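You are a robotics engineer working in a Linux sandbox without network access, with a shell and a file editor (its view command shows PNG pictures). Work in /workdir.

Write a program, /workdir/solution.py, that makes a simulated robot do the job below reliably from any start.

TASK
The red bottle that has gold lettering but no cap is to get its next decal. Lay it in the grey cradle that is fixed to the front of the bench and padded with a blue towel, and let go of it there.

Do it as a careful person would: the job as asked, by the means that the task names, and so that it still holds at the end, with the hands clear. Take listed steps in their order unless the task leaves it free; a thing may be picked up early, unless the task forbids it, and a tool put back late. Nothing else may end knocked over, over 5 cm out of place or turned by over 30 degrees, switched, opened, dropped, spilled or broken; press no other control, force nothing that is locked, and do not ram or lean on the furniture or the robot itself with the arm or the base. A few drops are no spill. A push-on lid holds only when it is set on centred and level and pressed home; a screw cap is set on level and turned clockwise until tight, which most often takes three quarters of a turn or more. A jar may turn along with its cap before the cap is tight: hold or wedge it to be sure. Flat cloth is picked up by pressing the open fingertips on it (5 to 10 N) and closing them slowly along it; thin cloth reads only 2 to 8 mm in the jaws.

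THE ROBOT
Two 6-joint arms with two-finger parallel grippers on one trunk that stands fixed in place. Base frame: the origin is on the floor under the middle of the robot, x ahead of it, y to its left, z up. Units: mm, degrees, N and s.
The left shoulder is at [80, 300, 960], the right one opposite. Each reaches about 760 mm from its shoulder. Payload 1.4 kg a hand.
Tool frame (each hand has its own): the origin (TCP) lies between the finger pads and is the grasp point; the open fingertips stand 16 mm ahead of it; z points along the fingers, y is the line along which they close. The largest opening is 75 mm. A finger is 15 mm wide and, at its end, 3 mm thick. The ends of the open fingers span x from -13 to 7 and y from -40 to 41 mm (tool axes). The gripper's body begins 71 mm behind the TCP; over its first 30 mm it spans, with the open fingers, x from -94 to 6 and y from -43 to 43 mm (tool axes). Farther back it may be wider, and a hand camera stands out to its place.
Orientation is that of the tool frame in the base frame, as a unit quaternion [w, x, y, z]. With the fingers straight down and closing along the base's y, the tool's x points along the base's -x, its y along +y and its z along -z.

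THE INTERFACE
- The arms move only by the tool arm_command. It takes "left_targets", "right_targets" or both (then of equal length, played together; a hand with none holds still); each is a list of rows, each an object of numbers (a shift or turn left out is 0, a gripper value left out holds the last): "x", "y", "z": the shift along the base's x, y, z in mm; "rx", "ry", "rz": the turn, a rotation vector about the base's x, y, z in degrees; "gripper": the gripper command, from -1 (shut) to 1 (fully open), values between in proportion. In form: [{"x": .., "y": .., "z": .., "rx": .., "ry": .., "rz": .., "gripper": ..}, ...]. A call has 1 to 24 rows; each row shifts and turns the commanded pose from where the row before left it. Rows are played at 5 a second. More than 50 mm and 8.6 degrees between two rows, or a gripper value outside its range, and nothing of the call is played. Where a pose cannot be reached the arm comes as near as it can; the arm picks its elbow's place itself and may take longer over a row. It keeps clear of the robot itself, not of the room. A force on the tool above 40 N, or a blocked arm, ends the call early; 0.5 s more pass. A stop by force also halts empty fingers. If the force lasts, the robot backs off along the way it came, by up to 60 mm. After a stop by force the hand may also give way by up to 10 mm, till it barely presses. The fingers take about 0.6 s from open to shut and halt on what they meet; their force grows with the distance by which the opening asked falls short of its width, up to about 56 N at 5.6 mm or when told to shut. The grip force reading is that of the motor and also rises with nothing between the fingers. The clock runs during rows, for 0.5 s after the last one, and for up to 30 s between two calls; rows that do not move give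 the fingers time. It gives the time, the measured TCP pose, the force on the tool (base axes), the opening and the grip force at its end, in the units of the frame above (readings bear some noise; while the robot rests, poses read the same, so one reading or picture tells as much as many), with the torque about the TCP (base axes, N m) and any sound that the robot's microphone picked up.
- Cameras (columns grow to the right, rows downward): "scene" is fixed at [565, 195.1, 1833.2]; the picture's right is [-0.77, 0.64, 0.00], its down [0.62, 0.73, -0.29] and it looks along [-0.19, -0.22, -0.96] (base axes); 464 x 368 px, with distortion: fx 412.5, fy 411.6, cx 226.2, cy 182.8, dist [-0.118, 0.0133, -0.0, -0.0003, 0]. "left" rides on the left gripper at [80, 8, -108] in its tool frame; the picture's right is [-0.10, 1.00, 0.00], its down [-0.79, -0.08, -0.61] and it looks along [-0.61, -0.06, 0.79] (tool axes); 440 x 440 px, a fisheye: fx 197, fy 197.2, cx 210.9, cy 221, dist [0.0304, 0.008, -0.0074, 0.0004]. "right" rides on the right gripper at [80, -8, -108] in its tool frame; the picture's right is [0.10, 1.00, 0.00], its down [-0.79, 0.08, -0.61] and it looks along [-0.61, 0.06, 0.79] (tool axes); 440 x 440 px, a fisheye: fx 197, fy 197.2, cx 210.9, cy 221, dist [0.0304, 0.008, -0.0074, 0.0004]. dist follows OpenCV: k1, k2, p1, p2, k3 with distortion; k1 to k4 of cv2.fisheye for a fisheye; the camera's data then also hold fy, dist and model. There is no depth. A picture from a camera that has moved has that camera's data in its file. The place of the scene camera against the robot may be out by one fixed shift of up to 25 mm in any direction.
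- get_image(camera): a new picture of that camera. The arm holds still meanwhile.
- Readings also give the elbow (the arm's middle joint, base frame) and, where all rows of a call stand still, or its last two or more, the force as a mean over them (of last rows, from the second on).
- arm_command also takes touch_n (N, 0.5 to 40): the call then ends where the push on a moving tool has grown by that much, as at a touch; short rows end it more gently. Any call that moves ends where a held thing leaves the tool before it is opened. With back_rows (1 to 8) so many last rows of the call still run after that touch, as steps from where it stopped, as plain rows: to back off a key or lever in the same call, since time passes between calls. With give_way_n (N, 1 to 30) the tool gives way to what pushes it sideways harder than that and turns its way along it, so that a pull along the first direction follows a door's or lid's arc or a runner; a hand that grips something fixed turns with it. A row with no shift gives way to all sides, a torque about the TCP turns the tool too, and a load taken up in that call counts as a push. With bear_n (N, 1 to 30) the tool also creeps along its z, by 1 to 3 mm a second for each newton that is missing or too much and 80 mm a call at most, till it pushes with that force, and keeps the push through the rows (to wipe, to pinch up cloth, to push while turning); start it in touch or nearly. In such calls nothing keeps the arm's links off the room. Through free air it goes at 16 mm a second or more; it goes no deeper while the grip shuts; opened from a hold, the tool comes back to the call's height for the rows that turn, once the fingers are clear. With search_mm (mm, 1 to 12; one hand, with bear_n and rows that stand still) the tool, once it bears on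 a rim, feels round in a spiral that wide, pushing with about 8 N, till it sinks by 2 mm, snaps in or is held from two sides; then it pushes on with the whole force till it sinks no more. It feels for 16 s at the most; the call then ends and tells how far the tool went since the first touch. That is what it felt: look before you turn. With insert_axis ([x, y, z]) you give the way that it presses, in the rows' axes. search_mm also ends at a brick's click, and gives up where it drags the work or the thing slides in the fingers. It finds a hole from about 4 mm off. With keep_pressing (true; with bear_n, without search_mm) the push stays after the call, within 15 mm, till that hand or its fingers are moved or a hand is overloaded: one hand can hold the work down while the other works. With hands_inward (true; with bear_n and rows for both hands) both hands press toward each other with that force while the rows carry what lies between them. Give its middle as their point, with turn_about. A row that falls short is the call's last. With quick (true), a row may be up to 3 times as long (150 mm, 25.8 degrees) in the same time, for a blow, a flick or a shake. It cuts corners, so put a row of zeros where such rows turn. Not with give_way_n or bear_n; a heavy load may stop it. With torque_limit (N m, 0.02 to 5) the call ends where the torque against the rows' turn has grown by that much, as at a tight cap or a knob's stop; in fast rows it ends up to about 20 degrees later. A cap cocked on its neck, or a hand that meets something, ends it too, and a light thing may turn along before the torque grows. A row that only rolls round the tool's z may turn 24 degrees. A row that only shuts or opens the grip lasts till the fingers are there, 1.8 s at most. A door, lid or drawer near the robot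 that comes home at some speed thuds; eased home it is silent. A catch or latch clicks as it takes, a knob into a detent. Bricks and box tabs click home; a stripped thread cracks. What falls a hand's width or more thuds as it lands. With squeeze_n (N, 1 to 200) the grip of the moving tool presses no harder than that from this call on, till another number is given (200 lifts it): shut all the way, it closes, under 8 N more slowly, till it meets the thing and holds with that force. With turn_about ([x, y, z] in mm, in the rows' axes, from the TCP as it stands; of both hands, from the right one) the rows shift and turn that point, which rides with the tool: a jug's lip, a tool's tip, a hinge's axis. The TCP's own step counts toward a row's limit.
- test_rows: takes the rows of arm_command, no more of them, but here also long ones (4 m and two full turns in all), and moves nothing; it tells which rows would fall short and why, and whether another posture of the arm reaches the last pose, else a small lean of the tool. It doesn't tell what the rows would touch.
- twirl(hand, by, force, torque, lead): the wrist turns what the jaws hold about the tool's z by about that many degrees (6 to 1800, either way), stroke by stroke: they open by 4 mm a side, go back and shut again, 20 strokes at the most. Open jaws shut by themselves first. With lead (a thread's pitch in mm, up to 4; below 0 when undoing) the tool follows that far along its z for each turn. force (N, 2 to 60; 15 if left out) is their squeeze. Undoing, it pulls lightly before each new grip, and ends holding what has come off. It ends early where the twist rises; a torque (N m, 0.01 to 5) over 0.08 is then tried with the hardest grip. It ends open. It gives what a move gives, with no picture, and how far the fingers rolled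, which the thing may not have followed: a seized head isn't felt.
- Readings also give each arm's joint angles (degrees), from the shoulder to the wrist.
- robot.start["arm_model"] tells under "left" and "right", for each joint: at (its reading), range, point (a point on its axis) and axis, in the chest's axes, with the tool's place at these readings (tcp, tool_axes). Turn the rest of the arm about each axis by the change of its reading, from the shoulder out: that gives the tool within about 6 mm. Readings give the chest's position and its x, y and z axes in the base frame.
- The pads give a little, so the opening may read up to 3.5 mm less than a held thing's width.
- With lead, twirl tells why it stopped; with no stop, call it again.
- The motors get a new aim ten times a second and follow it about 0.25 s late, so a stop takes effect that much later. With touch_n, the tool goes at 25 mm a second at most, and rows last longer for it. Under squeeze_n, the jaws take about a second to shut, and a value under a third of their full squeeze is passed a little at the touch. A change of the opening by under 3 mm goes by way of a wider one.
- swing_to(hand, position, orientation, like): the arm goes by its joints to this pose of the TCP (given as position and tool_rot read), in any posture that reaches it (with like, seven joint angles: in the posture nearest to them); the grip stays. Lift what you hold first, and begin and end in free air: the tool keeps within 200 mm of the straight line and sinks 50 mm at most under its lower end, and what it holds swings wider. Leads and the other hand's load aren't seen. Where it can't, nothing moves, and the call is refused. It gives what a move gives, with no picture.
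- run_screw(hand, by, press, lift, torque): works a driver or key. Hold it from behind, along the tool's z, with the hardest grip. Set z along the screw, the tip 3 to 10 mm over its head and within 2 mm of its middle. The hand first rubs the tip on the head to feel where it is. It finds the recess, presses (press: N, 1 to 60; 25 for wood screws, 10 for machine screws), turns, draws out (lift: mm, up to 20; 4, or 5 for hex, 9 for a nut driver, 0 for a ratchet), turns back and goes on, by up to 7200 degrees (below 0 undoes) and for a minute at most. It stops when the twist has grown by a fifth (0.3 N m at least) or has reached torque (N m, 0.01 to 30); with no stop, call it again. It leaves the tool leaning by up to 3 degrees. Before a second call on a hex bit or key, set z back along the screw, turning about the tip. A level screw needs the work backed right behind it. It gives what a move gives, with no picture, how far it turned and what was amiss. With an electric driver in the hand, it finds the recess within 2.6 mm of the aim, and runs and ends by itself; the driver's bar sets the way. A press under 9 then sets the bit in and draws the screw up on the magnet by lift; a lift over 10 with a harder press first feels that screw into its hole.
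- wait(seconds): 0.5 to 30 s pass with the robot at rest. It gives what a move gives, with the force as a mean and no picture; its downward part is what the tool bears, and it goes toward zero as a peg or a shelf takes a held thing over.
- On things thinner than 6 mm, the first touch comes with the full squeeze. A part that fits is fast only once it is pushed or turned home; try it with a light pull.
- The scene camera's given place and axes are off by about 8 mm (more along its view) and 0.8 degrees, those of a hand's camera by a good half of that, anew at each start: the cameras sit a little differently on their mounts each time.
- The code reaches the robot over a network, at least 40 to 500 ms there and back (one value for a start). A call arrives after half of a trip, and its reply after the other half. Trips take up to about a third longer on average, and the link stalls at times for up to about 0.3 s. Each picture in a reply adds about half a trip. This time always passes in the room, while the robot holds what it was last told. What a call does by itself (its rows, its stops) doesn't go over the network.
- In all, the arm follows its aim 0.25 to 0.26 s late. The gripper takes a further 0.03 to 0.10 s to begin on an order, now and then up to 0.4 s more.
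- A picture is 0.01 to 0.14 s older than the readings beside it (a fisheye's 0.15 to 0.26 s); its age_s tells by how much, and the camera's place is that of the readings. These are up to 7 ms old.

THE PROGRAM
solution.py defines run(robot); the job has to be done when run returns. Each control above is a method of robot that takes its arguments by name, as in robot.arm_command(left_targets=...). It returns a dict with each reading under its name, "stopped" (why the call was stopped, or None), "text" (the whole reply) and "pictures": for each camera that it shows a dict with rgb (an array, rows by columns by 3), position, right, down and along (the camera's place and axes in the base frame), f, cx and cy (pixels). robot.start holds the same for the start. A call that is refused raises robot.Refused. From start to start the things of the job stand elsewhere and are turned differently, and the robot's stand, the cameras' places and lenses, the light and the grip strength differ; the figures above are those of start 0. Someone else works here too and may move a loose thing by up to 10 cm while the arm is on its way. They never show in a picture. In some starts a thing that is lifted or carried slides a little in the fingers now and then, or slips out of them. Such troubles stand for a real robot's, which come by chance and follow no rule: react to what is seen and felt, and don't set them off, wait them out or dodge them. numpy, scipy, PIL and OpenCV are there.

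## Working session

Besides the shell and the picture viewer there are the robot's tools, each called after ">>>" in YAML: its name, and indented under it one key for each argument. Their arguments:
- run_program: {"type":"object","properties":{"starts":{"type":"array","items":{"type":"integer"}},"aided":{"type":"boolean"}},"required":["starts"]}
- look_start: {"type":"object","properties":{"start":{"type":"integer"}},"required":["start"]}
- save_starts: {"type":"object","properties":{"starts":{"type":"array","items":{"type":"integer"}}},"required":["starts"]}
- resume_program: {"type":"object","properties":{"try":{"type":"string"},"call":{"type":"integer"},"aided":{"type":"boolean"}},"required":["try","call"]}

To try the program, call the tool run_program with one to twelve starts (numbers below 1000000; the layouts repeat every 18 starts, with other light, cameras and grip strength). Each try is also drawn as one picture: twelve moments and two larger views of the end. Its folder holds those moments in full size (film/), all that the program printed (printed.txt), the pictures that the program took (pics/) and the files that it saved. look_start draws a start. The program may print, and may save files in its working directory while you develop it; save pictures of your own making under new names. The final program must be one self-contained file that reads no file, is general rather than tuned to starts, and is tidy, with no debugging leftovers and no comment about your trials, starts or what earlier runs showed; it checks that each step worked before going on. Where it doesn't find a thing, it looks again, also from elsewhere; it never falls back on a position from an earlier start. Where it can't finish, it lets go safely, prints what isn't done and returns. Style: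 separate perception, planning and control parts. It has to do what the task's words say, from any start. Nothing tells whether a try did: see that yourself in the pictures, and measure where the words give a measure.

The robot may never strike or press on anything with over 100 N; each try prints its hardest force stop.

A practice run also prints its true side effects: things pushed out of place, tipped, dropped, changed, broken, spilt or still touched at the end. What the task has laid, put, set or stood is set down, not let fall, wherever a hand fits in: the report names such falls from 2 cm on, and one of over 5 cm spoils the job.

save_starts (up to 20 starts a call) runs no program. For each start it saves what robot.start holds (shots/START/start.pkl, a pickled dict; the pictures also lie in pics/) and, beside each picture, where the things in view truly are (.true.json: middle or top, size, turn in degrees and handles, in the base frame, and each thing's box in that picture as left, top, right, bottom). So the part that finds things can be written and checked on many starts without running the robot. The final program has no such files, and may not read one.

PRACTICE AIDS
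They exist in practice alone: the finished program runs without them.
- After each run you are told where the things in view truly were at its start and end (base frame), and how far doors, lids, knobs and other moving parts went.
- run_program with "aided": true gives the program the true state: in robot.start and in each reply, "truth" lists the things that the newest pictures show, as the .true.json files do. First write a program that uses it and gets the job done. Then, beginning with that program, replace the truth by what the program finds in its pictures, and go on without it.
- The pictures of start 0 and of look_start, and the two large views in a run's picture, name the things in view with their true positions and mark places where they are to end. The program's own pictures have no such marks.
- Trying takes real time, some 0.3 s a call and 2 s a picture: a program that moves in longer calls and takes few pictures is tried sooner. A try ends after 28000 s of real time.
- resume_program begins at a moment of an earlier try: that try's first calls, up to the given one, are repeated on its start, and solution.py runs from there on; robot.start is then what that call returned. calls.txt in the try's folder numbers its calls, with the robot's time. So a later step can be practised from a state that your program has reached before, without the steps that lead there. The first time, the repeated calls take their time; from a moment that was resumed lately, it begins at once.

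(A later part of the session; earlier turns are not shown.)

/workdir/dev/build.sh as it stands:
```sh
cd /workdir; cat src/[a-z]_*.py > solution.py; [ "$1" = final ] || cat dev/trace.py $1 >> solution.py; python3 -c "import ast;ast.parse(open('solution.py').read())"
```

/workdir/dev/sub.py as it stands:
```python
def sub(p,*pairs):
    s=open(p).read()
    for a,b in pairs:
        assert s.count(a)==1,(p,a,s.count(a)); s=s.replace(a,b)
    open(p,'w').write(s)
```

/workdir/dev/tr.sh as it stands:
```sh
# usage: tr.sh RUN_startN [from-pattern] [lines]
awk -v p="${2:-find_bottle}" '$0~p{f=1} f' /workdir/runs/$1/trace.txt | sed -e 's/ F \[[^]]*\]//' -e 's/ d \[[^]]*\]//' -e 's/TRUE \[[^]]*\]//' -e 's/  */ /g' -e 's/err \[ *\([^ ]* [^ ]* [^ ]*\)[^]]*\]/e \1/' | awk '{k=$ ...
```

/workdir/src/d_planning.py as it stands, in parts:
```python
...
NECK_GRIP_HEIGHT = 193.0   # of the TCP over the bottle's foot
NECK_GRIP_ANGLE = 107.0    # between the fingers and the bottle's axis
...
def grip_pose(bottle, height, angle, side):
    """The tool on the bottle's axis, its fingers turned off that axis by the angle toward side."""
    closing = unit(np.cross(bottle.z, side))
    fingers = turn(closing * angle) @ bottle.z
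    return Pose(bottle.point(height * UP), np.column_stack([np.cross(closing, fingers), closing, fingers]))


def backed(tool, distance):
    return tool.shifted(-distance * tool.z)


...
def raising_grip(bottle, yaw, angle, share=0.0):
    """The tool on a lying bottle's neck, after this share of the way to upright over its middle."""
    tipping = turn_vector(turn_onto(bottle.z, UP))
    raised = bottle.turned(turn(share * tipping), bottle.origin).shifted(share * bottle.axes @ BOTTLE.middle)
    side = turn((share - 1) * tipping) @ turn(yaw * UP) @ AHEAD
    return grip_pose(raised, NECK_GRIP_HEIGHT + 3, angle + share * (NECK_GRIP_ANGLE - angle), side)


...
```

>>> run_program:
  starts: [5,10,15,17]
  aided: true

```text
start 5: the program ran to its end; ended at 185 s after 112 calls; force stops 0; side effects: none; picture: runs/024_start5/film.png
truly, at the start (base frame, mm): decorated bottle middle [620.0, 310.0, 982.0], turned 176.0 degrees; bottle cradle top [525.0, -56.0, 912.0], turned -90.0 degrees; gold stripe decal middle [441.0, -242.0, 880.0], its own corners [[441.0, -137.0, 880.0], [434.0, -348.0, 880.0], [441.0, -348.0, 880.0], [448.0, -137.0, 880.0]], 100% lying open; small rubber squeegee middle [477.0, -177.0, 883.0], turned -180.0 degrees; blue towel middle [455.0, -47.0, 914.0], its own corners [[503.0, 17.0, 905.0], [505.0, -112.0, 914.0], [502.0, -104.0, 923.0], [495.0, 25.0, 911.0]], 51% lying open; band decal sheet middle [616.0, -289.0, 923.0], its own corners [[499.0, -183.0, 922.0], [483.0, -372.0, 923.0], [732.0, -394.0, 923.0], [748.0, -205.0, 923.0]], 100% lying open; band decal sheet middle [616.0, -296.0, 922.0], its own corners [[494.0, -198.0, 922.0], [489.0, -388.0, 923.0], [738.0, -394.0, 923.0], [743.0, -204.0, 923.0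]], 100% lying open; beige tub middle [628.0, -333.0, 899.0], turned -90.0 degrees; large rubber squeegee middle [599.0, 149.0, 883.0], turned -76.0 degrees; black tray middle [658.0, -306.0, 917.0], turned -90.0 degrees; bottle swab middle [606.0, 449.0, 886.0], turned 15.0 degrees; sponge middle [490.0, 650.0, 896.0]; wipe sachet middle [669.0, 506.0, 882.0]; stripe decal sheet middle [725.0, -308.0, 922.0], its own corners [[639.0, -200.0, 922.0], [651.0, -425.0, 922.0], [811.0, -416.0, 922.0], [799.0, -192.0, 922.0]], 100% lying open; drinking flask middle [625.0, 565.0, 989.0], turned -90.0 degrees; seal decal middle [698.0, -134.0, 936.0], its own corners [[675.0, -128.0, 937.0], [692.0, -157.0, 936.0], [721.0, -140.0, 937.0], [704.0, -111.0, 936.0]], 100% lying open
truly, at the end (base frame, mm): decorated bottle middle [530.0, -54.0, 970.0], turned 97.0 degrees; bottle cradle top [525.0, -56.0, 912.0], turned -90.0 degrees; gold stripe decal middle [441.0, -242.0, 880.0], its own corners [[441.0, -137.0, 880.0], [434.0, -348.0, 880.0], [441.0, -348.0, 880.0], [448.0, -137.0, 880.0]], 100% lying open; small rubber squeegee middle [477.0, -177.0, 883.0], turned -180.0 degrees; blue towel middle [455.0, -47.0, 914.0], its own corners [[504.0, 16.0, 905.0], [505.0, -112.0, 914.0], [502.0, -105.0, 923.0], [494.0, 24.0, 912.0]], 51% lying open; band decal sheet middle [616.0, -289.0, 923.0], its own corners [[499.0, -183.0, 922.0], [483.0, -372.0, 923.0], [732.0, -394.0, 923.0], [748.0, -205.0, 923.0]], 100% lying open; band decal sheet middle [616.0, -296.0, 922.0], its own corners [[494.0, -198.0, 922.0], [489.0, -388.0, 923.0], [738.0, -394.0, 923.0], [743.0, -204.0, 923.0]], 100% lying open; beige tub middle [628.0, -333.0, 899.0], turned -90.0 degrees; lid middle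 [625.0, 565.0, 1090.0], turned -90.0 degrees; black tray middle [658.0, -306.0, 917.0], turned -90.0 degrees; large rubber squeegee middle [599.0, 149.0, 883.0], turned -76.0 degrees
lay plan {'yaw': np.float64(-39.91342975213259), 'angle': 226}
Setback: INJECTED laid.
Done: the bottle lies in the cradle and the hands are clear.

start 10: the program ran to its end; ended at 216 s after 129 calls; force stops 0; side effects: none; picture: runs/024_start10/film.png
truly, at the start (base frame, mm): decorated bottle middle [412.0, 217.0, 982.0], turned 155.0 degrees; bottle cradle top [475.0, -106.0, 912.0], turned -90.0 degrees; gold stripe decal middle [391.0, -292.0, 880.0], its own corners [[391.0, -187.0, 880.0], [384.0, -398.0, 880.0], [391.0, -398.0, 880.0], [398.0, -187.0, 880.0]], 100% lying open; small rubber squeegee middle [427.0, -227.0, 883.0], turned -180.0 degrees; blue towel middle [405.0, -97.0, 914.0], its own corners [[453.0, -33.0, 905.0], [455.0, -162.0, 914.0], [452.0, -154.0, 923.0], [445.0, -25.0, 911.0]], 51% lying open; band decal sheet middle [566.0, -339.0, 923.0], its own corners [[449.0, -233.0, 922.0], [433.0, -422.0, 923.0], [682.0, -444.0, 923.0], [698.0, -255.0, 923.0]], 100% lying open; band decal sheet middle [566.0, -346.0, 922.0], its own corners [[444.0, -248.0, 922.0], [439.0, -438.0, 923.0], [688.0, -444.0, 923.0], [693.0, -254.0, 923.0]], 100% lying open; sponge middle [440.0, 600.0, 896.0]; beige tub middle [578.0, -383.0, 899.0], turned -90.0 degrees; black tray middle [608.0, -356.0, 917.0], turned -90.0 degrees; bottle swab middle [556.0, 399.0, 886.0], turned 15.0 degrees; drinking flask middle [575.0, 515.0, 989.0], turned -90.0 degrees; seal decal middle [648.0, -184.0, 936.0], its own corners [[625.0, -178.0, 937.0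], [642.0, -207.0, 936.0], [671.0, -190.0, 937.0], [654.0, -161.0, 936.0]], 100% lying open; large rubber squeegee middle [549.0, 99.0, 883.0], turned -76.0 degrees; stripe decal sheet middle [675.0, -358.0, 922.0], its own corners [[589.0, -250.0, 922.0], [601.0, -475.0, 922.0], [761.0, -466.0, 922.0], [749.0, -242.0, 922.0]], 100% lying open; pink tub middle [690.0, -177.0, 906.0], turned -101.0 degrees
truly, at the end (base frame, mm): decorated bottle middle [481.0, -107.0, 970.0], turned 122.0 degrees; bottle cradle top [475.0, -106.0, 912.0], turned -90.0 degrees; gold stripe decal middle [391.0, -292.0, 880.0], its own corners [[391.0, -187.0, 880.0], [384.0, -398.0, 880.0], [391.0, -398.0, 880.0], [398.0, -187.0, 880.0]], 100% lying open; small rubber squeegee middle [427.0, -227.0, 883.0], turned -180.0 degrees; blue towel middle [405.0, -97.0, 914.0], its own corners [[454.0, -34.0, 905.0], [455.0, -162.0, 913.0], [453.0, -155.0, 923.0], [444.0, -25.0, 912.0]], 51% lying open; lid middle [575.0, 515.0, 1090.0], turned -90.0 degrees; band decal sheet middle [566.0, -339.0, 923.0], its own corners [[449.0, -233.0, 922.0], [433.0, -422.0, 923.0], [682.0, -444.0, 923.0], [698.0, -255.0, 923.0]], 100% lying open; band decal sheet middle [566.0, -346.0, 922.0], its own corners [[444.0, -248.0, 922.0], [439.0, -438.0, 923.0], [688.0, -444.0, 923.0], [693.0, -254.0, 923.0]], 100% lying open; beige tub middle [578.0, -383.0, 899.0], turned -90.0 degrees; drinking flask middle [575.0, 515.0, 989.0], turned -90.0 degrees; black tray middle [608.0, -356.0, 917.0], turned -90.0 degrees; large rubber squeegee middle [549.0, 99.0, 883.0], turned -76.0 degrees; bottle swab middle [556.0, 399.0, 886.0], turned 15.0 degrees; seal decal middle [648.0, -184.0, 936.0], its own corners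 [[625.0, -178.0, 937.0], [642.0, -207.0, 936.0], [671.0, -190.0, 937.0], [654.0, -161.0, 936.0]], 100% lying open; wipe sachet middle [619.0, 456.0, 882.0]; stripe decal sheet middle [675.0, -358.0, 922.0], its own corners [[589.0, -250.0, 922.0], [601.0, -475.0, 922.0], [761.0, -466.0, 922.0], [749.0, -242.0, 922.0]], 100% lying open
lay plan {'yaw': np.float64(9.117308561020693), 'angle': 226}
Setback: INJECTED laid.
Done: the bottle lies in the cradle and the hands are clear.

start 15: the program ran to its end; ended at 249 s after 132 calls; force stops 0; side effects: none; picture: runs/024_start15/film.png
truly, at the start (base frame, mm): decorated bottle middle [470.0, 291.0, 982.0], turned -33.0 degrees; bottle cradle top [525.0, -56.0, 912.0], turned -90.0 degrees; gold stripe decal middle [441.0, -242.0, 880.0], its own corners [[441.0, -137.0, 880.0], [434.0, -348.0, 880.0], [441.0, -348.0, 880.0], [448.0, -137.0, 880.0]], 100% lying open; small rubber squeegee middle [477.0, -177.0, 883.0], turned -180.0 degrees; sponge middle [490.0, 650.0, 896.0]; wad of backing paper middle [447.0, 808.0, 898.0], turned -90.0 degrees; blue towel middle [455.0, -47.0, 914.0], its own corners [[503.0, 17.0, 905.0], [505.0, -112.0, 914.0], [502.0, -104.0, 923.0], [495.0, 25.0, 911.0]], 51% lying open; band decal sheet middle [616.0, -289.0, 923.0], its own corners [[499.0, -183.0, 922.0], [483.0, -372.0, 923.0], [732.0, -394.0, 923.0], [748.0, -205.0, 923.0]], 100% lying open; band decal sheet middle [616.0, -296.0, 922.0], its own corners [[494.0, -198.0, 922.0], [489.0, -388.0, 923.0], [738.0, -394.0, 923.0], [743.0, -204.0, 923.0]], 100% lying open; beige tub middle [628.0, -333.0, 899.0], turned -90.0 degrees; black tray middle [658.0, -306.0, 917.0], turned -90.0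 degrees; wad of backing paper middle [471.0, 878.0, 898.0], turned -90.0 degrees; drinking flask middle [625.0, 565.0, 989.0], turned -90.0 degrees; bottle swab middle [606.0, 449.0, 886.0], turned 15.0 degrees; wipe sachet middle [669.0, 506.0, 882.0]; stripe decal sheet middle [725.0, -308.0, 922.0], its own corners [[639.0, -200.0, 922.0], [651.0, -425.0, 922.0], [811.0, -416.0, 922.0], [799.0, -192.0, 922.0]], 100% lying open
truly, at the end (base frame, mm): decorated bottle middle [533.0, -53.0, 971.0], turned -78.0 degrees; bottle cradle top [525.0, -56.0, 912.0], turned -90.0 degrees; gold stripe decal middle [441.0, -242.0, 880.0], its own corners [[441.0, -137.0, 880.0], [434.0, -348.0, 880.0], [441.0, -348.0, 880.0], [448.0, -137.0, 880.0]], 100% lying open; small rubber squeegee middle [477.0, -177.0, 883.0], turned -180.0 degrees; blue towel middle [455.0, -47.0, 914.0], its own corners [[504.0, 16.0, 905.0], [505.0, -112.0, 914.0], [502.0, -105.0, 923.0], [495.0, 24.0, 913.0]], 51% lying open; band decal sheet middle [616.0, -289.0, 923.0], its own corners [[499.0, -183.0, 922.0], [483.0, -372.0, 923.0], [732.0, -394.0, 923.0], [748.0, -205.0, 923.0]], 100% lying open; band decal sheet middle [616.0, -296.0, 922.0], its own corners [[494.0, -198.0, 922.0], [489.0, -388.0, 923.0], [738.0, -394.0, 923.0], [743.0, -204.0, 923.0]], 100% lying open; lid middle [625.0, 565.0, 1090.0], turned -90.0 degrees; beige tub middle [628.0, -333.0, 899.0], turned -90.0 degrees; large rubber squeegee middle [599.0, 149.0, 883.0], turned -76.0 degrees; black tray middle [658.0, -306.0, 917.0], turned -90.0 degrees
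lay plan {'yaw': np.float64(-55.4461687292443), 'angle': 66}
Setback: INJECTED laid.
Done: the bottle lies in the cradle and the hands are clear.

start 17: the program ran to its end; ended at 217 s after 124 calls; force stops 0; side effects: none; picture: runs/024_start17/film.png
truly, at the start (base frame, mm): decorated bottle middle [419.0, 239.0, 982.0], turned 62.0 degrees; bottle cradle top [475.0, -56.0, 912.0], turned -90.0 degrees; gold stripe decal middle [391.0, -242.0, 880.0], its own corners [[391.0, -137.0, 880.0], [384.0, -348.0, 880.0], [391.0, -348.0, 880.0], [398.0, -137.0, 880.0]], 100% lying open; small rubber squeegee middle [427.0, -177.0, 883.0], turned -180.0 degrees; band decal sheet middle [566.0, -289.0, 923.0], its own corners [[449.0, -183.0, 922.0], [433.0, -372.0, 923.0], [682.0, -394.0, 923.0], [698.0, -205.0, 923.0]], 100% lying open; band decal sheet middle [566.0, -296.0, 922.0], its own corners [[444.0, -198.0, 922.0], [439.0, -388.0, 923.0], [688.0, -394.0, 923.0], [693.0, -204.0, 923.0]], 100% lying open; blue towel middle [405.0, -47.0, 914.0], its own corners [[453.0, 17.0, 905.0], [455.0, -112.0, 914.0], [452.0, -104.0, 923.0], [445.0, 25.0, 911.0]], 51% lying open; beige tub middle [578.0, -333.0, 899.0], turned -90.0 degrees; black tray middle [608.0, -306.0, 917.0], turned -90.0 degrees; sponge middle [440.0, 650.0, 896.0]; bottle swab middle [556.0, 449.0, 886.0], turned 15.0 degrees; large rubber squeegee middle [549.0, 149.0, 883.0], turned -76.0 degrees; wipe sachet middle [619.0, 506.0, 882.0]; drinking flask middle [575.0, 565.0, 989.0], turned -90.0 degrees; stripe decal sheet middle [675.0, -308.0, 922.0], its own corners [[589.0, -200.0, 922.0], [601.0, -425.0, 922.0], [761.0, -416.0, 922.0], [749.0, -192.0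, 922.0]], 100% lying open; seal decal middle [648.0, -134.0, 936.0], its own corners [[625.0, -128.0, 937.0], [642.0, -157.0, 936.0], [671.0, -140.0, 937.0], [654.0, -111.0, 936.0]], 100% lying open
truly, at the end (base frame, mm): decorated bottle middle [481.0, -58.0, 970.0], turned 71.0 degrees; bottle cradle top [475.0, -56.0, 912.0], turned -90.0 degrees; gold stripe decal middle [391.0, -242.0, 880.0], its own corners [[391.0, -137.0, 880.0], [384.0, -348.0, 880.0], [391.0, -348.0, 880.0], [398.0, -137.0, 880.0]], 100% lying open; small rubber squeegee middle [427.0, -177.0, 883.0], turned -180.0 degrees; band decal sheet middle [566.0, -289.0, 923.0], its own corners [[449.0, -183.0, 922.0], [433.0, -372.0, 923.0], [682.0, -394.0, 923.0], [698.0, -205.0, 923.0]], 100% lying open; band decal sheet middle [566.0, -296.0, 922.0], its own corners [[444.0, -198.0, 922.0], [439.0, -388.0, 923.0], [688.0, -394.0, 923.0], [693.0, -204.0, 923.0]], 100% lying open; blue towel middle [405.0, -48.0, 914.0], its own corners [[454.0, 16.0, 905.0], [455.0, -112.0, 914.0], [453.0, -106.0, 923.0], [444.0, 24.0, 913.0]], 51% lying open; beige tub middle [578.0, -333.0, 899.0], turned -90.0 degrees; black tray middle [608.0, -306.0, 917.0], turned -90.0 degrees; lid middle [575.0, 565.0, 1090.0], turned -90.0 degrees; large rubber squeegee middle [556.0, 139.0, 883.0], turned -68.0 degrees; drinking flask middle [575.0, 565.0, 989.0], turned -90.0 degrees; stripe decal sheet middle [675.0, -308.0, 922.0], its own corners [[589.0, -200.0, 922.0], [601.0, -425.0, 922.0], [761.0, -416.0, 922.0], [749.0, -192.0, 922.0]], 100% lying open; seal decal middle [648.0, -134.0, 936.0], its own corners [[625.0, -128.0, 937.0], [642.0, -157.0, 936.0], [671.0, -140.0, 937.0], [654.0, -111.0,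 936.0]], 100% lying open; bottle swab middle [556.0, 449.0, 886.0], turned 15.0 degrees
lay plan {'yaw': np.float64(32.023144087014344), 'angle': 96}
Setback: INJECTED laid.
Done: the bottle lies in the cradle and the hands are clear.
```

```bash
cd /workdir; grep -H '!!' runs/024_*/trace.txt | cut -c1-200; for s in 5 10 15 17; do echo == $s; sh dev/tr.sh 024_start$s put_back 9 | tail -8 | cut -c1-130; done
```

```text
runs/024_start10/trace.txt:   !! ['stopped in row 7 (left hand): the held thing left the tool; the commanded pose is now the measured one']
runs/024_start5/trace.txt:   !! ['stopped in row 7 (left hand): the held thing left the tool; the commanded pose is now the measured one']
== 5
[52] pic left rel [ 30. 281. 139.] tilt 12 yaw 121.0
 fit#16 Xchoose 0.79 c [ 558.8 222.3 1028.9] tilt 13.8 hd 161 | h 194.0 off [-7. -0.3 10.9] alpha 122.5 side -0.6
[53] 88.8 l to [ 515. 237. 1129.] e 1. -1.6 2.4 w 26.6 56.1 load 1.0
[54] pic left rel [ -2. 291. 152.] tilt 2 yaw 133.0
 fit#17 Xchoose 0.90 c [ 528.1 233.3 1039.7] tilt 0.8 hd -19 | h 194.0 off [-7.3 -0.3 11.7] alpha 121.9 side -0.6
[55] 91.0 l to [ 514. 237. 1094.] e 1.2 0.1 -1.5 w 26.6 56.4 load 1.0
[56] 94.9 l to [ 514. 237. 1079.] e -0. -0.5 2. w 26.6 56.4 load 0.0
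[57] 96.3 l to [ 514. 236. 1081.] e 0.3 -1. 0. w 26.6 55.6 load 0.0
== 10
[60] pic left rel [ 79. 318. 145.] tilt 16 yaw -163.0
 fit#13 Xchoose 0.90 c [ 555.9 211.4 1033.9] tilt 16.5 hd -165 | h 194.3 off [-7.6 -0.2 10.6] alpha 125.6 side -0.2
[61] 104.5 l to [ 507. 206. 1135.] e -0.3 -1.6 1.1 w 26.5 57.5 load 1.0
[62] pic left rel [ 39. 308. 159.] tilt 1 yaw 173.0
 fit#14 Xchoose 0.90 c [ 519.5 200.7 1043.8] tilt 0.4 hd 28 | h 194.6 off [-7.8 -0.3 10.8] alpha 125.8 side -0.1
[63] 107.0 l to [ 507. 206. 1101.] e -1.3 -0.9 -2.1 w 26.5 58.7 load 1.0
[64] 110.8 l to [ 507. 206. 1086.] e -3.5 -0.5 -5.3 w 26.5 58.1 load 0.0
[65] 112.3 l to [ 504. 205. 1080.] e 0. -1.4 -0.9 w 26.5 58.1 load 0.0
== 15
[61] pic left rel [ 20. 304. 130.] tilt 4 yaw -79.0
 fit#17 Xchoose 0.95 c [ 545.6 245.1 1014.1] tilt 3.3 hd 100 | h 200.9 off [ 0.2 -0.2 -0.4] alpha 110.8 side 0.7
[62] 117.6 l to [ 545. 248. 1134.] e 1.2 3.1 0.5 w 26.2 48.3 load 1.0
[63] pic left rel [ 15. 312. 146.] tilt 2 yaw -31.0
 fit#18 Xchoose 0.95 c [ 544.6 250.2 1035. ] tilt 0.8 hd 18 | h 201.2 off [ 0.3 -0.3 -0.7] alpha 110.8 side 0.7
[64] 120.5 l to [ 546. 248. 1099.] e -0.6 2.5 -3.7 w 26.2 47.9 load 1.0
[65] 124.8 l to [ 546. 248. 1084.] e 0.4 1.8 4.1 w 26.2 48.6 load 0.0
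[66] 126.6 l to [ 546. 250. 1088.] e 0.6 2.6 0. w 26.2 48.1 load 0.0
== 17
[57] pic left rel [ 31. 302. 132.] tilt 5 yaw 90.0
 fit#15 Xchoose 0.94 c [ 511.2 250.9 1008.2] tilt 3.9 hd -126 | h 197.2 off [ 1.7 0.2 -4.5] alpha 111.1 side -1.3
[58] 104.1 l to [ 517. 246. 1119.] e 2.6 -0.2 -7.7 w 25.4 51.9 load 1.0
[59] pic left rel [ 31. 299. 139.] tilt 1 yaw 61.0
 fit#16 Xchoose 0.96 c [ 512.1 247.6 1016.5] tilt 2.1 hd -20 | h 197.4 off [ 1.4 -0.3 -3.8] alpha 110.2 side -1.6
[60] 106.6 l to [ 516. 247. 1085.] e 0.1 0.5 -3.9 w 25.4 51.8 load 1.0
[61] 110.8 l to [ 516. 247. 1070.] e 0.6 0.2 4.3 w 25.4 52.0 load 0.0
[62] 112.3 l to [ 517. 247. 1074.] e 0.2 -0.1 0. w 25.4 52.1 load 0.0
```

```bash
cd /workdir && for s in 5 10; do grep -n '!!\|INJECTED' runs/024_start$s/trace.txt | cut -c1-60; done; python3 - <<'E'
import sys; sys.path.insert(0,'dev')
from sub import sub
sub('src/d_planning.py',
('    return grip_pose(raised, NECK_GRIP_HEIGHT + 3, angle + share * (NECK_GRIP_ANGLE - angle), side)\n',
 '    tool = grip_pose(raised, NECK_GRIP_HEIGHT + 3, angle + share * (NECK_GRIP_ANGLE - angle), side)\n    return backed(tool, -5)   # a swivelling neck creeps toward the fingertips\n'))
E
sh dev/build.sh dev/faults.py
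```

```text
36:   !! ['stopped in row 7 (left hand): the held thing left
41:Setback: INJECTED laid.
41:   !! ['stopped in row 7 (left hand): the held thing left
46:Setback: INJECTED laid.
```

>>> run_program:
  starts: [4,3,13]
  aided: true

```text
start 4: the program ran to its end; ended at 257 s after 150 calls; force stops 0; side effects: none; picture: runs/025_start4/film.png
truly, at the start (base frame, mm): decorated bottle middle [496.0, 242.0, 982.0], turned 163.0 degrees; bottle cradle top [425.0, -106.0, 912.0], turned -90.0 degrees; gold stripe decal middle [341.0, -292.0, 880.0], its own corners [[341.0, -187.0, 880.0], [334.0, -398.0, 880.0], [341.0, -398.0, 880.0], [348.0, -187.0, 880.0]], 100% lying open; drinking flask middle [525.0, 515.0, 989.0], turned -90.0 degrees; bottle swab middle [506.0, 399.0, 886.0], turned 15.0 degrees; lid middle [525.0, 515.0, 1090.0], turned -90.0 degrees; small rubber squeegee middle [377.0, -227.0, 883.0], turned -180.0 degrees; large rubber squeegee middle [499.0, 99.0, 883.0], turned -76.0 degrees; band decal sheet middle [516.0, -346.0, 922.0], its own corners [[394.0, -248.0, 922.0], [389.0, -438.0, 923.0], [638.0, -444.0, 923.0], [643.0, -254.0, 923.0]], 100% lying open; band decal sheet middle [516.0, -339.0, 923.0], its own corners [[399.0, -233.0, 922.0], [383.0, -422.0, 923.0], [632.0, -444.0, 923.0], [648.0, -255.0, 923.0]], 100% lying open; beige tub middle [528.0, -383.0, 899.0], turned -90.0 degrees; sponge middle [390.0, 600.0, 896.0]; wipe sachet middle [569.0, 456.0, 882.0]; black tray middle [558.0, -356.0, 917.0], turned -90.0 degrees; blue towel middle [355.0, -97.0, 914.0], its own corners [[403.0, -33.0, 905.0], [405.0, -162.0, 914.0], [402.0, -154.0, 923.0], [395.0, -25.0, 911.0]], 51% lying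 open; stripe decal sheet middle [625.0, -358.0, 922.0], its own corners [[539.0, -250.0, 922.0], [551.0, -475.0, 922.0], [711.0, -466.0, 922.0], [699.0, -242.0, 922.0]], 100% lying open
truly, at the end (base frame, mm): decorated bottle middle [434.0, -103.0, 971.0], turned 101.0 degrees; bottle cradle top [425.0, -106.0, 912.0], turned -90.0 degrees; gold stripe decal middle [341.0, -292.0, 880.0], its own corners [[341.0, -187.0, 880.0], [334.0, -398.0, 880.0], [341.0, -398.0, 880.0], [348.0, -187.0, 880.0]], 100% lying open; small rubber squeegee middle [377.0, -227.0, 883.0], turned -180.0 degrees; lid middle [525.0, 515.0, 1090.0], turned -90.0 degrees; band decal sheet middle [516.0, -339.0, 923.0], its own corners [[399.0, -233.0, 922.0], [383.0, -422.0, 923.0], [632.0, -444.0, 923.0], [648.0, -255.0, 923.0]], 100% lying open; band decal sheet middle [516.0, -346.0, 922.0], its own corners [[394.0, -248.0, 922.0], [389.0, -438.0, 923.0], [638.0, -444.0, 923.0], [643.0, -254.0, 923.0]], 100% lying open; blue towel middle [355.0, -97.0, 914.0], its own corners [[404.0, -34.0, 905.0], [405.0, -162.0, 913.0], [403.0, -155.0, 923.0], [394.0, -25.0, 912.0]], 51% lying open; beige tub middle [528.0, -383.0, 899.0], turned -90.0 degrees; drinking flask middle [525.0, 515.0, 989.0], turned -90.0 degrees; black tray middle [558.0, -356.0, 917.0], turned -90.0 degrees; bottle swab middle [506.0, 399.0, 886.0], turned 15.0 degrees; seal decal middle [598.0, -184.0, 936.0], its own corners [[575.0, -178.0, 937.0], [592.0, -207.0, 936.0], [621.0, -190.0, 937.0], [604.0, -161.0, 936.0]], 100% lying open; large rubber squeegee middle [499.0, 99.0, 883.0], turned -76.0 degrees; stripe decal sheet middle [625.0, -358.0, 922.0], its own corners [[539.0, -250.0, 922.0], [551.0, -475.0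, 922.0], [711.0, -466.0, 922.0], [699.0, -242.0, 922.0]], 100% lying open; sponge middle [390.0, 600.0, 896.0]
Setback: INJECTED lay.
Done: the bottle lies in the cradle and the hands are clear.

start 3: the program ran to its end; ended at 298 s after 147 calls; force stops 0; side effects: none; picture: runs/025_start3/film.png
truly, at the start (base frame, mm): decorated bottle middle [469.0, 299.0, 982.0], turned 174.0 degrees; bottle cradle top [525.0, -6.0, 912.0], turned -90.0 degrees; gold stripe decal middle [441.0, -192.0, 880.0], its own corners [[441.0, -87.0, 880.0], [434.0, -298.0, 880.0], [441.0, -298.0, 880.0], [448.0, -87.0, 880.0]], 100% lying open; small rubber squeegee middle [477.0, -127.0, 883.0], turned -180.0 degrees; sponge middle [490.0, 700.0, 896.0]; band decal sheet middle [616.0, -246.0, 922.0], its own corners [[494.0, -148.0, 922.0], [489.0, -338.0, 923.0], [738.0, -344.0, 923.0], [743.0, -154.0, 923.0]], 100% lying open; band decal sheet middle [616.0, -239.0, 923.0], its own corners [[499.0, -133.0, 922.0], [483.0, -322.0, 923.0], [732.0, -344.0, 923.0], [748.0, -155.0, 923.0]], 100% lying open; beige tub middle [628.0, -283.0, 899.0], turned -90.0 degrees; wad of backing paper middle [447.0, 858.0, 898.0], turned -90.0 degrees; blue towel middle [455.0, 3.0, 914.0], its own corners [[503.0, 67.0, 905.0], [505.0, -62.0, 914.0], [502.0, -54.0, 923.0], [495.0, 75.0, 911.0]], 51% lying open; black tray middle [658.0, -256.0, 917.0], turned -90.0 degrees; wad of backing paper middle [471.0, 928.0, 898.0], turned -90.0 degrees; bottle swab middle [606.0, 499.0, 886.0], turned 15.0 degrees; stripe decal sheet middle [725.0, -258.0, 922.0], its own corners [[639.0, -150.0, 922.0], [651.0, -375.0, 922.0], [811.0, -366.0, 922.0], [799.0, -142.0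, 922.0]], 100% lying open
truly, at the end (base frame, mm): decorated bottle middle [531.0, -5.0, 971.0], turned -96.0 degrees; bottle cradle top [525.0, -6.0, 912.0], turned -90.0 degrees; gold stripe decal middle [441.0, -192.0, 880.0], its own corners [[441.0, -87.0, 880.0], [434.0, -298.0, 880.0], [441.0, -298.0, 880.0], [448.0, -87.0, 880.0]], 100% lying open; small rubber squeegee middle [477.0, -127.0, 883.0], turned -180.0 degrees; blue towel middle [455.0, 3.0, 914.0], its own corners [[504.0, 66.0, 905.0], [505.0, -62.0, 914.0], [502.0, -55.0, 923.0], [494.0, 75.0, 912.0]], 51% lying open; large rubber squeegee middle [599.0, 199.0, 883.0], turned -76.0 degrees; band decal sheet middle [616.0, -246.0, 922.0], its own corners [[494.0, -148.0, 922.0], [489.0, -338.0, 923.0], [738.0, -344.0, 923.0], [743.0, -154.0, 923.0]], 100% lying open; band decal sheet middle [616.0, -239.0, 923.0], its own corners [[499.0, -133.0, 922.0], [483.0, -322.0, 923.0], [732.0, -344.0, 923.0], [748.0, -155.0, 923.0]], 100% lying open; beige tub middle [628.0, -283.0, 899.0], turned -90.0 degrees
lay plan {'yaw': np.float64(54.28732516679869), 'angle': 216}
Setback: INJECTED laid.
Done: the bottle lies in the cradle and the hands are clear.

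start 13: the program ran to its end; ended at 125 s after 80 calls; force stops 0; side effects: none; picture: runs/025_start13/film.png
truly, at the start (base frame, mm): decorated bottle middle [547.0, 242.0, 982.0], turned 2.0 degrees; bottle cradle top [575.0, -56.0, 912.0], turned -90.0 degrees; gold stripe decal middle [491.0, -242.0, 880.0], its own corners [[491.0, -137.0, 880.0], [484.0, -348.0, 880.0], [491.0, -348.0, 880.0], [498.0, -137.0, 880.0]], 100% lying open; small rubber squeegee middle [527.0, -177.0, 883.0], turned -180.0 degrees; band decal sheet middle [666.0, -289.0, 923.0], its own corners [[549.0, -183.0, 922.0], [533.0, -372.0, 923.0], [782.0, -394.0, 923.0], [798.0, -205.0, 923.0]], 100% lying open; band decal sheet middle [666.0, -296.0, 922.0], its own corners [[544.0, -198.0, 922.0], [539.0, -388.0, 923.0], [788.0, -394.0, 923.0], [793.0, -204.0, 923.0]], 100% lying open; blue towel middle [505.0, -47.0, 914.0], its own corners [[553.0, 17.0, 905.0], [555.0, -112.0, 914.0], [552.0, -104.0, 923.0], [545.0, 25.0, 911.0]], 51% lying open; beige tub middle [678.0, -333.0, 899.0], turned -90.0 degrees; black tray middle [708.0, -306.0, 917.0], turned -90.0 degrees; large rubber squeegee middle [649.0, 149.0, 883.0], turned -76.0 degrees; stripe decal sheet middle [775.0, -308.0, 922.0], its own corners [[689.0, -200.0, 922.0], [701.0, -425.0, 922.0], [861.0, -416.0, 922.0], [849.0, -192.0, 922.0]], 100% lying open; seal decal middle [748.0, -134.0, 936.0], its own corners [[725.0, -128.0, 937.0], [742.0, -157.0, 936.0], [771.0, -140.0, 937.0], [754.0, -111.0, 936.0]], 100% lying open; sponge middle [540.0, 650.0, 896.0]; pink tub middle [790.0, -127.0, 906.0], turned -101.0 degrees; bottle swab middle [656.0, 449.0, 886.0], turned 15.0 degrees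; seal decal middle [800.0, -110.0, 936.0], its own corners [[780.0, -96.0, 936.0], [786.0, -130.0, 936.0], [820.0, -124.0, 937.0], [814.0, -90.0, 936.0]], 100% lying open
truly, at the end (base frame, mm): decorated bottle middle [586.0, -58.0, 971.0], turned -54.0 degrees; bottle cradle top [575.0, -56.0, 912.0], turned -90.0 degrees; gold stripe decal middle [491.0, -242.0, 880.0], its own corners [[491.0, -137.0, 880.0], [484.0, -348.0, 880.0], [491.0, -348.0, 880.0], [498.0, -137.0, 880.0]], 100% lying open; small rubber squeegee middle [527.0, -177.0, 883.0], turned -180.0 degrees; blue towel middle [505.0, -47.0, 914.0], its own corners [[553.0, 16.0, 905.0], [555.0, -112.0, 914.0], [552.0, -105.0, 923.0], [544.0, 25.0, 912.0]], 51% lying open; band decal sheet middle [666.0, -289.0, 923.0], its own corners [[549.0, -183.0, 922.0], [533.0, -372.0, 923.0], [782.0, -394.0, 923.0], [798.0, -205.0, 923.0]], 100% lying open; band decal sheet middle [666.0, -296.0, 922.0], its own corners [[544.0, -198.0, 922.0], [539.0, -388.0, 923.0], [788.0, -394.0, 923.0], [793.0, -204.0, 923.0]], 100% lying open
Setback: the left camera does not show the bottle where it was expected.
Done: the bottle lies in the cradle and the hands are clear.
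```

```bash
cd /workdir; rm -rf dev/src_run026; cp -r src dev/src_run026; grep -H '!!' runs/025_*/trace.txt | cut -c1-200; sh dev/tr.sh 025_start3 put_back 4 | cut -c1-130; sh dev/build.sh; grep -c INJECTED solution.py
```

```text
runs/025_start3/trace.txt:   !! ['left hand out of reach, approached as far as the arm can: row 14 (row 14: the arm is stretched; short by 5.0 mm and 1.0 degrees)']
runs/025_start3/trace.txt:   !! ['left hand out of reach, approached as far as the arm can: row 16 (row 16: joint 4 at its end (1 is at the shoulder); short by 5.0 mm and 1.0 degrees)']
runs/025_start3/trace.txt:   !! ['stopped in row 11 (left hand): the held thing left the tool; the commanded pose is now the measured one']
 >> put_back
[58] pic left rel [ 71. 340. 143.] tilt 3 yaw -113.0
 fit#12 Xchoose 0.91 c [ 593.8 333.6 1031.2] tilt 2.0 hd 92 | h 193.4 off [ 1.7 -0.1 -5.1] alpha 108.2 side 1.1
[59] 128.1 l to [ 599. 337. 1128.] e 0.7 -0.1 -3.8 w 25.4 52.0 load 1.0
0
```

>>> run_program:
  starts: [300,301,302,303,304,305,306,307,308,309,310,311]

```text
start 300: the program ran to its end; ended at 111 s after 70 calls; force stops 0; side effects: none; picture: runs/026_start300/film.png
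truly, at the start (base frame, mm): decorated bottle middle [456.0, 268.0, 982.0], turned 92.0 degrees; bottle cradle top [475.0, -56.0, 912.0], turned -90.0 degrees; gold stripe decal middle [391.0, -242.0, 880.0], its own corners [[391.0, -137.0, 880.0], [384.0, -348.0, 880.0], [391.0, -348.0, 880.0], [398.0, -137.0, 880.0]], 100% lying open; small rubber squeegee middle [427.0, -177.0, 883.0], turned -180.0 degrees; band decal sheet middle [566.0, -289.0, 923.0], its own corners [[449.0, -183.0, 922.0], [433.0, -372.0, 923.0], [682.0, -394.0, 923.0], [698.0, -205.0, 923.0]], 100% lying open; band decal sheet middle [566.0, -296.0, 922.0], its own corners [[444.0, -198.0, 922.0], [439.0, -388.0, 923.0], [688.0, -394.0, 923.0], [693.0, -204.0, 923.0]], 100% lying open; blue towel middle [405.0, -47.0, 914.0], its own corners [[453.0, 17.0, 905.0], [455.0, -112.0, 914.0], [452.0, -104.0, 923.0], [445.0, 25.0, 911.0]], 51% lying open; beige tub middle [578.0, -333.0, 899.0], turned -90.0 degrees; black tray middle [608.0, -306.0, 917.0], turned -90.0 degrees; sponge middle [440.0, 650.0, 896.0]; bottle swab middle [556.0, 449.0, 886.0], turned 15.0 degrees; large rubber squeegee middle [549.0, 149.0, 883.0], turned -76.0 degrees; drinking flask middle [575.0, 565.0, 989.0], turned -90.0 degrees; stripe decal sheet middle [675.0, -308.0, 922.0], its own corners [[589.0, -200.0, 922.0], [601.0, -425.0, 922.0], [761.0, -416.0, 922.0], [749.0, -192.0, 922.0]], 100% lying open; seal decal middle [648.0, -134.0, 936.0], its own corners [[625.0, -128.0, 937.0], [642.0, -157.0, 936.0], [671.0, -140.0, 937.0], [654.0, -111.0, 936.0]], 100% lying open; lid middle [575.0, 565.0, 1090.0], turned -90.0 degrees
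truly, at the end (base frame, mm): decorated bottle middle [484.0, -55.0, 971.0], turned 80.0 degrees; bottle cradle top [475.0, -56.0, 912.0], turned -90.0 degrees; gold stripe decal middle [391.0, -242.0, 880.0], its own corners [[391.0, -137.0, 880.0], [384.0, -348.0, 880.0], [391.0, -348.0, 880.0], [398.0, -137.0, 880.0]], 100% lying open; small rubber squeegee middle [427.0, -177.0, 883.0], turned -180.0 degrees; band decal sheet middle [566.0, -289.0, 923.0], its own corners [[449.0, -183.0, 922.0], [433.0, -372.0, 923.0], [682.0, -394.0, 923.0], [698.0, -205.0, 923.0]], 100% lying open; band decal sheet middle [566.0, -296.0, 922.0], its own corners [[444.0, -198.0, 922.0], [439.0, -388.0, 923.0], [688.0, -394.0, 923.0], [693.0, -204.0, 923.0]], 100% lying open; blue towel middle [405.0, -47.0, 914.0], its own corners [[454.0, 16.0, 905.0], [455.0, -112.0, 914.0], [452.0, -105.0, 923.0], [444.0, 24.0, 912.0]], 51% lying open; lid middle [575.0, 565.0, 1090.0], turned -90.0 degrees; beige tub middle [578.0, -333.0, 899.0], turned -90.0 degrees; black tray middle [608.0, -306.0, 917.0], turned -90.0 degrees; large rubber squeegee middle [549.0, 149.0, 883.0], turned -76.0 degrees; drinking flask middle [575.0, 565.0, 989.0], turned -90.0 degrees; bottle swab middle [556.0, 449.0, 886.0], turned 15.0 degrees; stripe decal sheet middle [675.0, -308.0, 922.0], its own corners [[589.0, -200.0, 922.0], [601.0, -425.0, 922.0], [761.0, -416.0, 922.0], [749.0, -192.0, 922.0]], 100% lying open; seal decal middle [648.0, -134.0, 936.0], its own corners [[625.0, -128.0, 937.0], [642.0, -157.0, 936.0], [671.0, -140.0, 937.0], [654.0, -111.0, 936.0]], 100% lying open
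Done: the bottle lies in the cradle and the hands are clear.

start 301: the program ran to its end; ended at 138 s after 79 calls; force stops 0; side effects: none; picture: runs/026_start301/film.png
truly, at the start (base frame, mm): decorated bottle middle [547.0, 242.0, 982.0], turned 2.0 degrees; bottle cradle top [575.0, -56.0, 912.0], turned -90.0 degrees; gold stripe decal middle [491.0, -242.0, 880.0], its own corners [[491.0, -137.0, 880.0], [484.0, -348.0, 880.0], [491.0, -348.0, 880.0], [498.0, -137.0, 880.0]], 100% lying open; small rubber squeegee middle [527.0, -177.0, 883.0], turned -180.0 degrees; band decal sheet middle [666.0, -289.0, 923.0], its own corners [[549.0, -183.0, 922.0], [533.0, -372.0, 923.0], [782.0, -394.0, 923.0], [798.0, -205.0, 923.0]], 100% lying open; band decal sheet middle [666.0, -296.0, 922.0], its own corners [[544.0, -198.0, 922.0], [539.0, -388.0, 923.0], [788.0, -394.0, 923.0], [793.0, -204.0, 923.0]], 100% lying open; blue towel middle [505.0, -47.0, 914.0], its own corners [[553.0, 17.0, 905.0], [555.0, -112.0, 914.0], [552.0, -104.0, 923.0], [545.0, 25.0, 911.0]], 51% lying open; beige tub middle [678.0, -333.0, 899.0], turned -90.0 degrees; black tray middle [708.0, -306.0, 917.0], turned -90.0 degrees; large rubber squeegee middle [649.0, 149.0, 883.0], turned -76.0 degrees; stripe decal sheet middle [775.0, -308.0, 922.0], its own corners [[689.0, -200.0, 922.0], [701.0, -425.0, 922.0], [861.0, -416.0, 922.0], [849.0, -192.0, 922.0]], 100% lying open; seal decal middle [748.0, -134.0, 936.0], its own corners [[725.0, -128.0, 937.0], [742.0, -157.0, 936.0], [771.0, -140.0, 937.0], [754.0, -111.0, 936.0]], 100% lying open; sponge middle [540.0, 650.0, 896.0]; pink tub middle [790.0, -127.0, 906.0], turned -101.0 degrees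; bottle swab middle [656.0, 449.0, 886.0], turned 15.0 degrees; seal decal middle [800.0, -110.0, 936.0], its own corners [[780.0, -96.0, 936.0], [786.0, -130.0, 936.0], [820.0, -124.0, 937.0], [814.0, -90.0, 936.0]], 100% lying open
truly, at the end (base frame, mm): decorated bottle middle [584.0, -56.0, 971.0], turned -52.0 degrees; bottle cradle top [575.0, -56.0, 912.0], turned -90.0 degrees; gold stripe decal middle [491.0, -242.0, 880.0], its own corners [[491.0, -137.0, 880.0], [484.0, -348.0, 880.0], [491.0, -348.0, 880.0], [498.0, -137.0, 880.0]], 100% lying open; small rubber squeegee middle [527.0, -177.0, 883.0], turned -180.0 degrees; blue towel middle [505.0, -47.0, 914.0], its own corners [[554.0, 16.0, 905.0], [555.0, -112.0, 914.0], [552.0, -105.0, 923.0], [544.0, 24.0, 912.0]], 51% lying open; band decal sheet middle [666.0, -289.0, 923.0], its own corners [[549.0, -183.0, 922.0], [533.0, -372.0, 923.0], [782.0, -394.0, 923.0], [798.0, -205.0, 923.0]], 100% lying open; band decal sheet middle [666.0, -296.0, 922.0], its own corners [[544.0, -198.0, 922.0], [539.0, -388.0, 923.0], [788.0, -394.0, 923.0], [793.0, -204.0, 923.0]], 100% lying open
Done: the bottle lies in the cradle and the hands are clear.

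start 302: the program ran to its end; ended at 107 s after 72 calls; force stops 0; side effects: none; picture: runs/026_start302/film.png
truly, at the start (base frame, mm): decorated bottle middle [539.0, 269.0, 982.0], turned 38.0 degrees; bottle cradle top [525.0, -56.0, 912.0], turned -90.0 degrees; gold stripe decal middle [441.0, -242.0, 880.0], its own corners [[441.0, -137.0, 880.0], [434.0, -348.0, 880.0], [441.0, -348.0, 880.0], [448.0, -137.0, 880.0]], 100% lying open; small rubber squeegee middle [477.0, -177.0, 883.0], turned -180.0 degrees; blue towel middle [455.0, -47.0, 914.0], its own corners [[503.0, 17.0, 905.0], [505.0, -112.0, 914.0], [502.0, -104.0, 923.0], [495.0, 25.0, 911.0]], 51% lying open; band decal sheet middle [616.0, -289.0, 923.0], its own corners [[499.0, -183.0, 922.0], [483.0, -372.0, 923.0], [732.0, -394.0, 923.0], [748.0, -205.0, 923.0]], 100% lying open; band decal sheet middle [616.0, -296.0, 922.0], its own corners [[494.0, -198.0, 922.0], [489.0, -388.0, 923.0], [738.0, -394.0, 923.0], [743.0, -204.0, 923.0]], 100% lying open; beige tub middle [628.0, -333.0, 899.0], turned -90.0 degrees; large rubber squeegee middle [599.0, 149.0, 883.0], turned -76.0 degrees; black tray middle [658.0, -306.0, 917.0], turned -90.0 degrees; bottle swab middle [606.0, 449.0, 886.0], turned 15.0 degrees; sponge middle [490.0, 650.0, 896.0]; wipe sachet middle [669.0, 506.0, 882.0]; stripe decal sheet middle [725.0, -308.0, 922.0], its own corners [[639.0, -200.0, 922.0], [651.0, -425.0, 922.0], [811.0, -416.0, 922.0], [799.0, -192.0, 922.0]], 100% lying open; drinking flask middle [625.0, 565.0, 989.0], turned -90.0 degrees; seal decal middle [698.0, -134.0, 936.0], its own corners [[675.0, -128.0, 937.0], [692.0, -157.0, 936.0], [721.0, -140.0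, 937.0], [704.0, -111.0, 936.0]], 100% lying open
truly, at the end (base frame, mm): decorated bottle middle [532.0, -56.0, 971.0], turned 47.0 degrees; bottle cradle top [525.0, -56.0, 912.0], turned -90.0 degrees; gold stripe decal middle [441.0, -242.0, 880.0], its own corners [[441.0, -137.0, 880.0], [434.0, -348.0, 880.0], [441.0, -348.0, 880.0], [448.0, -137.0, 880.0]], 100% lying open; small rubber squeegee middle [477.0, -177.0, 883.0], turned -180.0 degrees; blue towel middle [455.0, -47.0, 914.0], its own corners [[504.0, 16.0, 905.0], [505.0, -112.0, 914.0], [503.0, -105.0, 923.0], [494.0, 24.0, 912.0]], 51% lying open; band decal sheet middle [616.0, -289.0, 923.0], its own corners [[499.0, -183.0, 922.0], [483.0, -372.0, 923.0], [732.0, -394.0, 923.0], [748.0, -205.0, 923.0]], 100% lying open; band decal sheet middle [616.0, -296.0, 922.0], its own corners [[494.0, -198.0, 922.0], [489.0, -388.0, 923.0], [738.0, -394.0, 923.0], [743.0, -204.0, 923.0]], 100% lying open; beige tub middle [628.0, -333.0, 899.0], turned -90.0 degrees; lid middle [625.0, 565.0, 1090.0], turned -90.0 degrees; black tray middle [658.0, -306.0, 917.0], turned -90.0 degrees; large rubber squeegee middle [599.0, 149.0, 883.0], turned -76.0 degrees
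Done: the bottle lies in the cradle and the hands are clear.

start 303: the program ran to its end; ended at 120 s after 74 calls; force stops 0; side effects: none; picture: runs/026_start303/film.png
truly, at the start (base frame, mm): decorated bottle middle [470.0, 291.0, 982.0], turned -33.0 degrees; bottle cradle top [525.0, -56.0, 912.0], turned -90.0 degrees; gold stripe decal middle [441.0, -242.0, 880.0], its own corners [[441.0, -137.0, 880.0], [434.0, -348.0, 880.0], [441.0, -348.0, 880.0], [448.0, -137.0, 880.0]], 100% lying open; small rubber squeegee middle [477.0, -177.0, 883.0], turned -180.0 degrees; sponge middle [490.0, 650.0, 896.0]; wad of backing paper middle [447.0, 808.0, 898.0], turned -90.0 degrees; blue towel middle [455.0, -47.0, 914.0], its own corners [[503.0, 17.0, 905.0], [505.0, -112.0, 914.0], [502.0, -104.0, 923.0], [495.0, 25.0, 911.0]], 51% lying open; band decal sheet middle [616.0, -289.0, 923.0], its own corners [[499.0, -183.0, 922.0], [483.0, -372.0, 923.0], [732.0, -394.0, 923.0], [748.0, -205.0, 923.0]], 100% lying open; band decal sheet middle [616.0, -296.0, 922.0], its own corners [[494.0, -198.0, 922.0], [489.0, -388.0, 923.0], [738.0, -394.0, 923.0], [743.0, -204.0, 923.0]], 100% lying open; beige tub middle [628.0, -333.0, 899.0], turned -90.0 degrees; black tray middle [658.0, -306.0, 917.0], turned -90.0 degrees; wad of backing paper middle [471.0, 878.0, 898.0], turned -90.0 degrees; bottle swab middle [606.0, 449.0, 886.0], turned 15.0 degrees; stripe decal sheet middle [725.0, -308.0, 922.0], its own corners [[639.0, -200.0, 922.0], [651.0, -425.0, 922.0], [811.0, -416.0, 922.0], [799.0, -192.0, 922.0]], 100% lying open; seal decal middle [698.0, -134.0, 936.0], its own corners [[675.0, -128.0, 937.0], [692.0, -157.0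, 936.0], [721.0, -140.0, 937.0], [704.0, -111.0, 936.0]], 100% lying open
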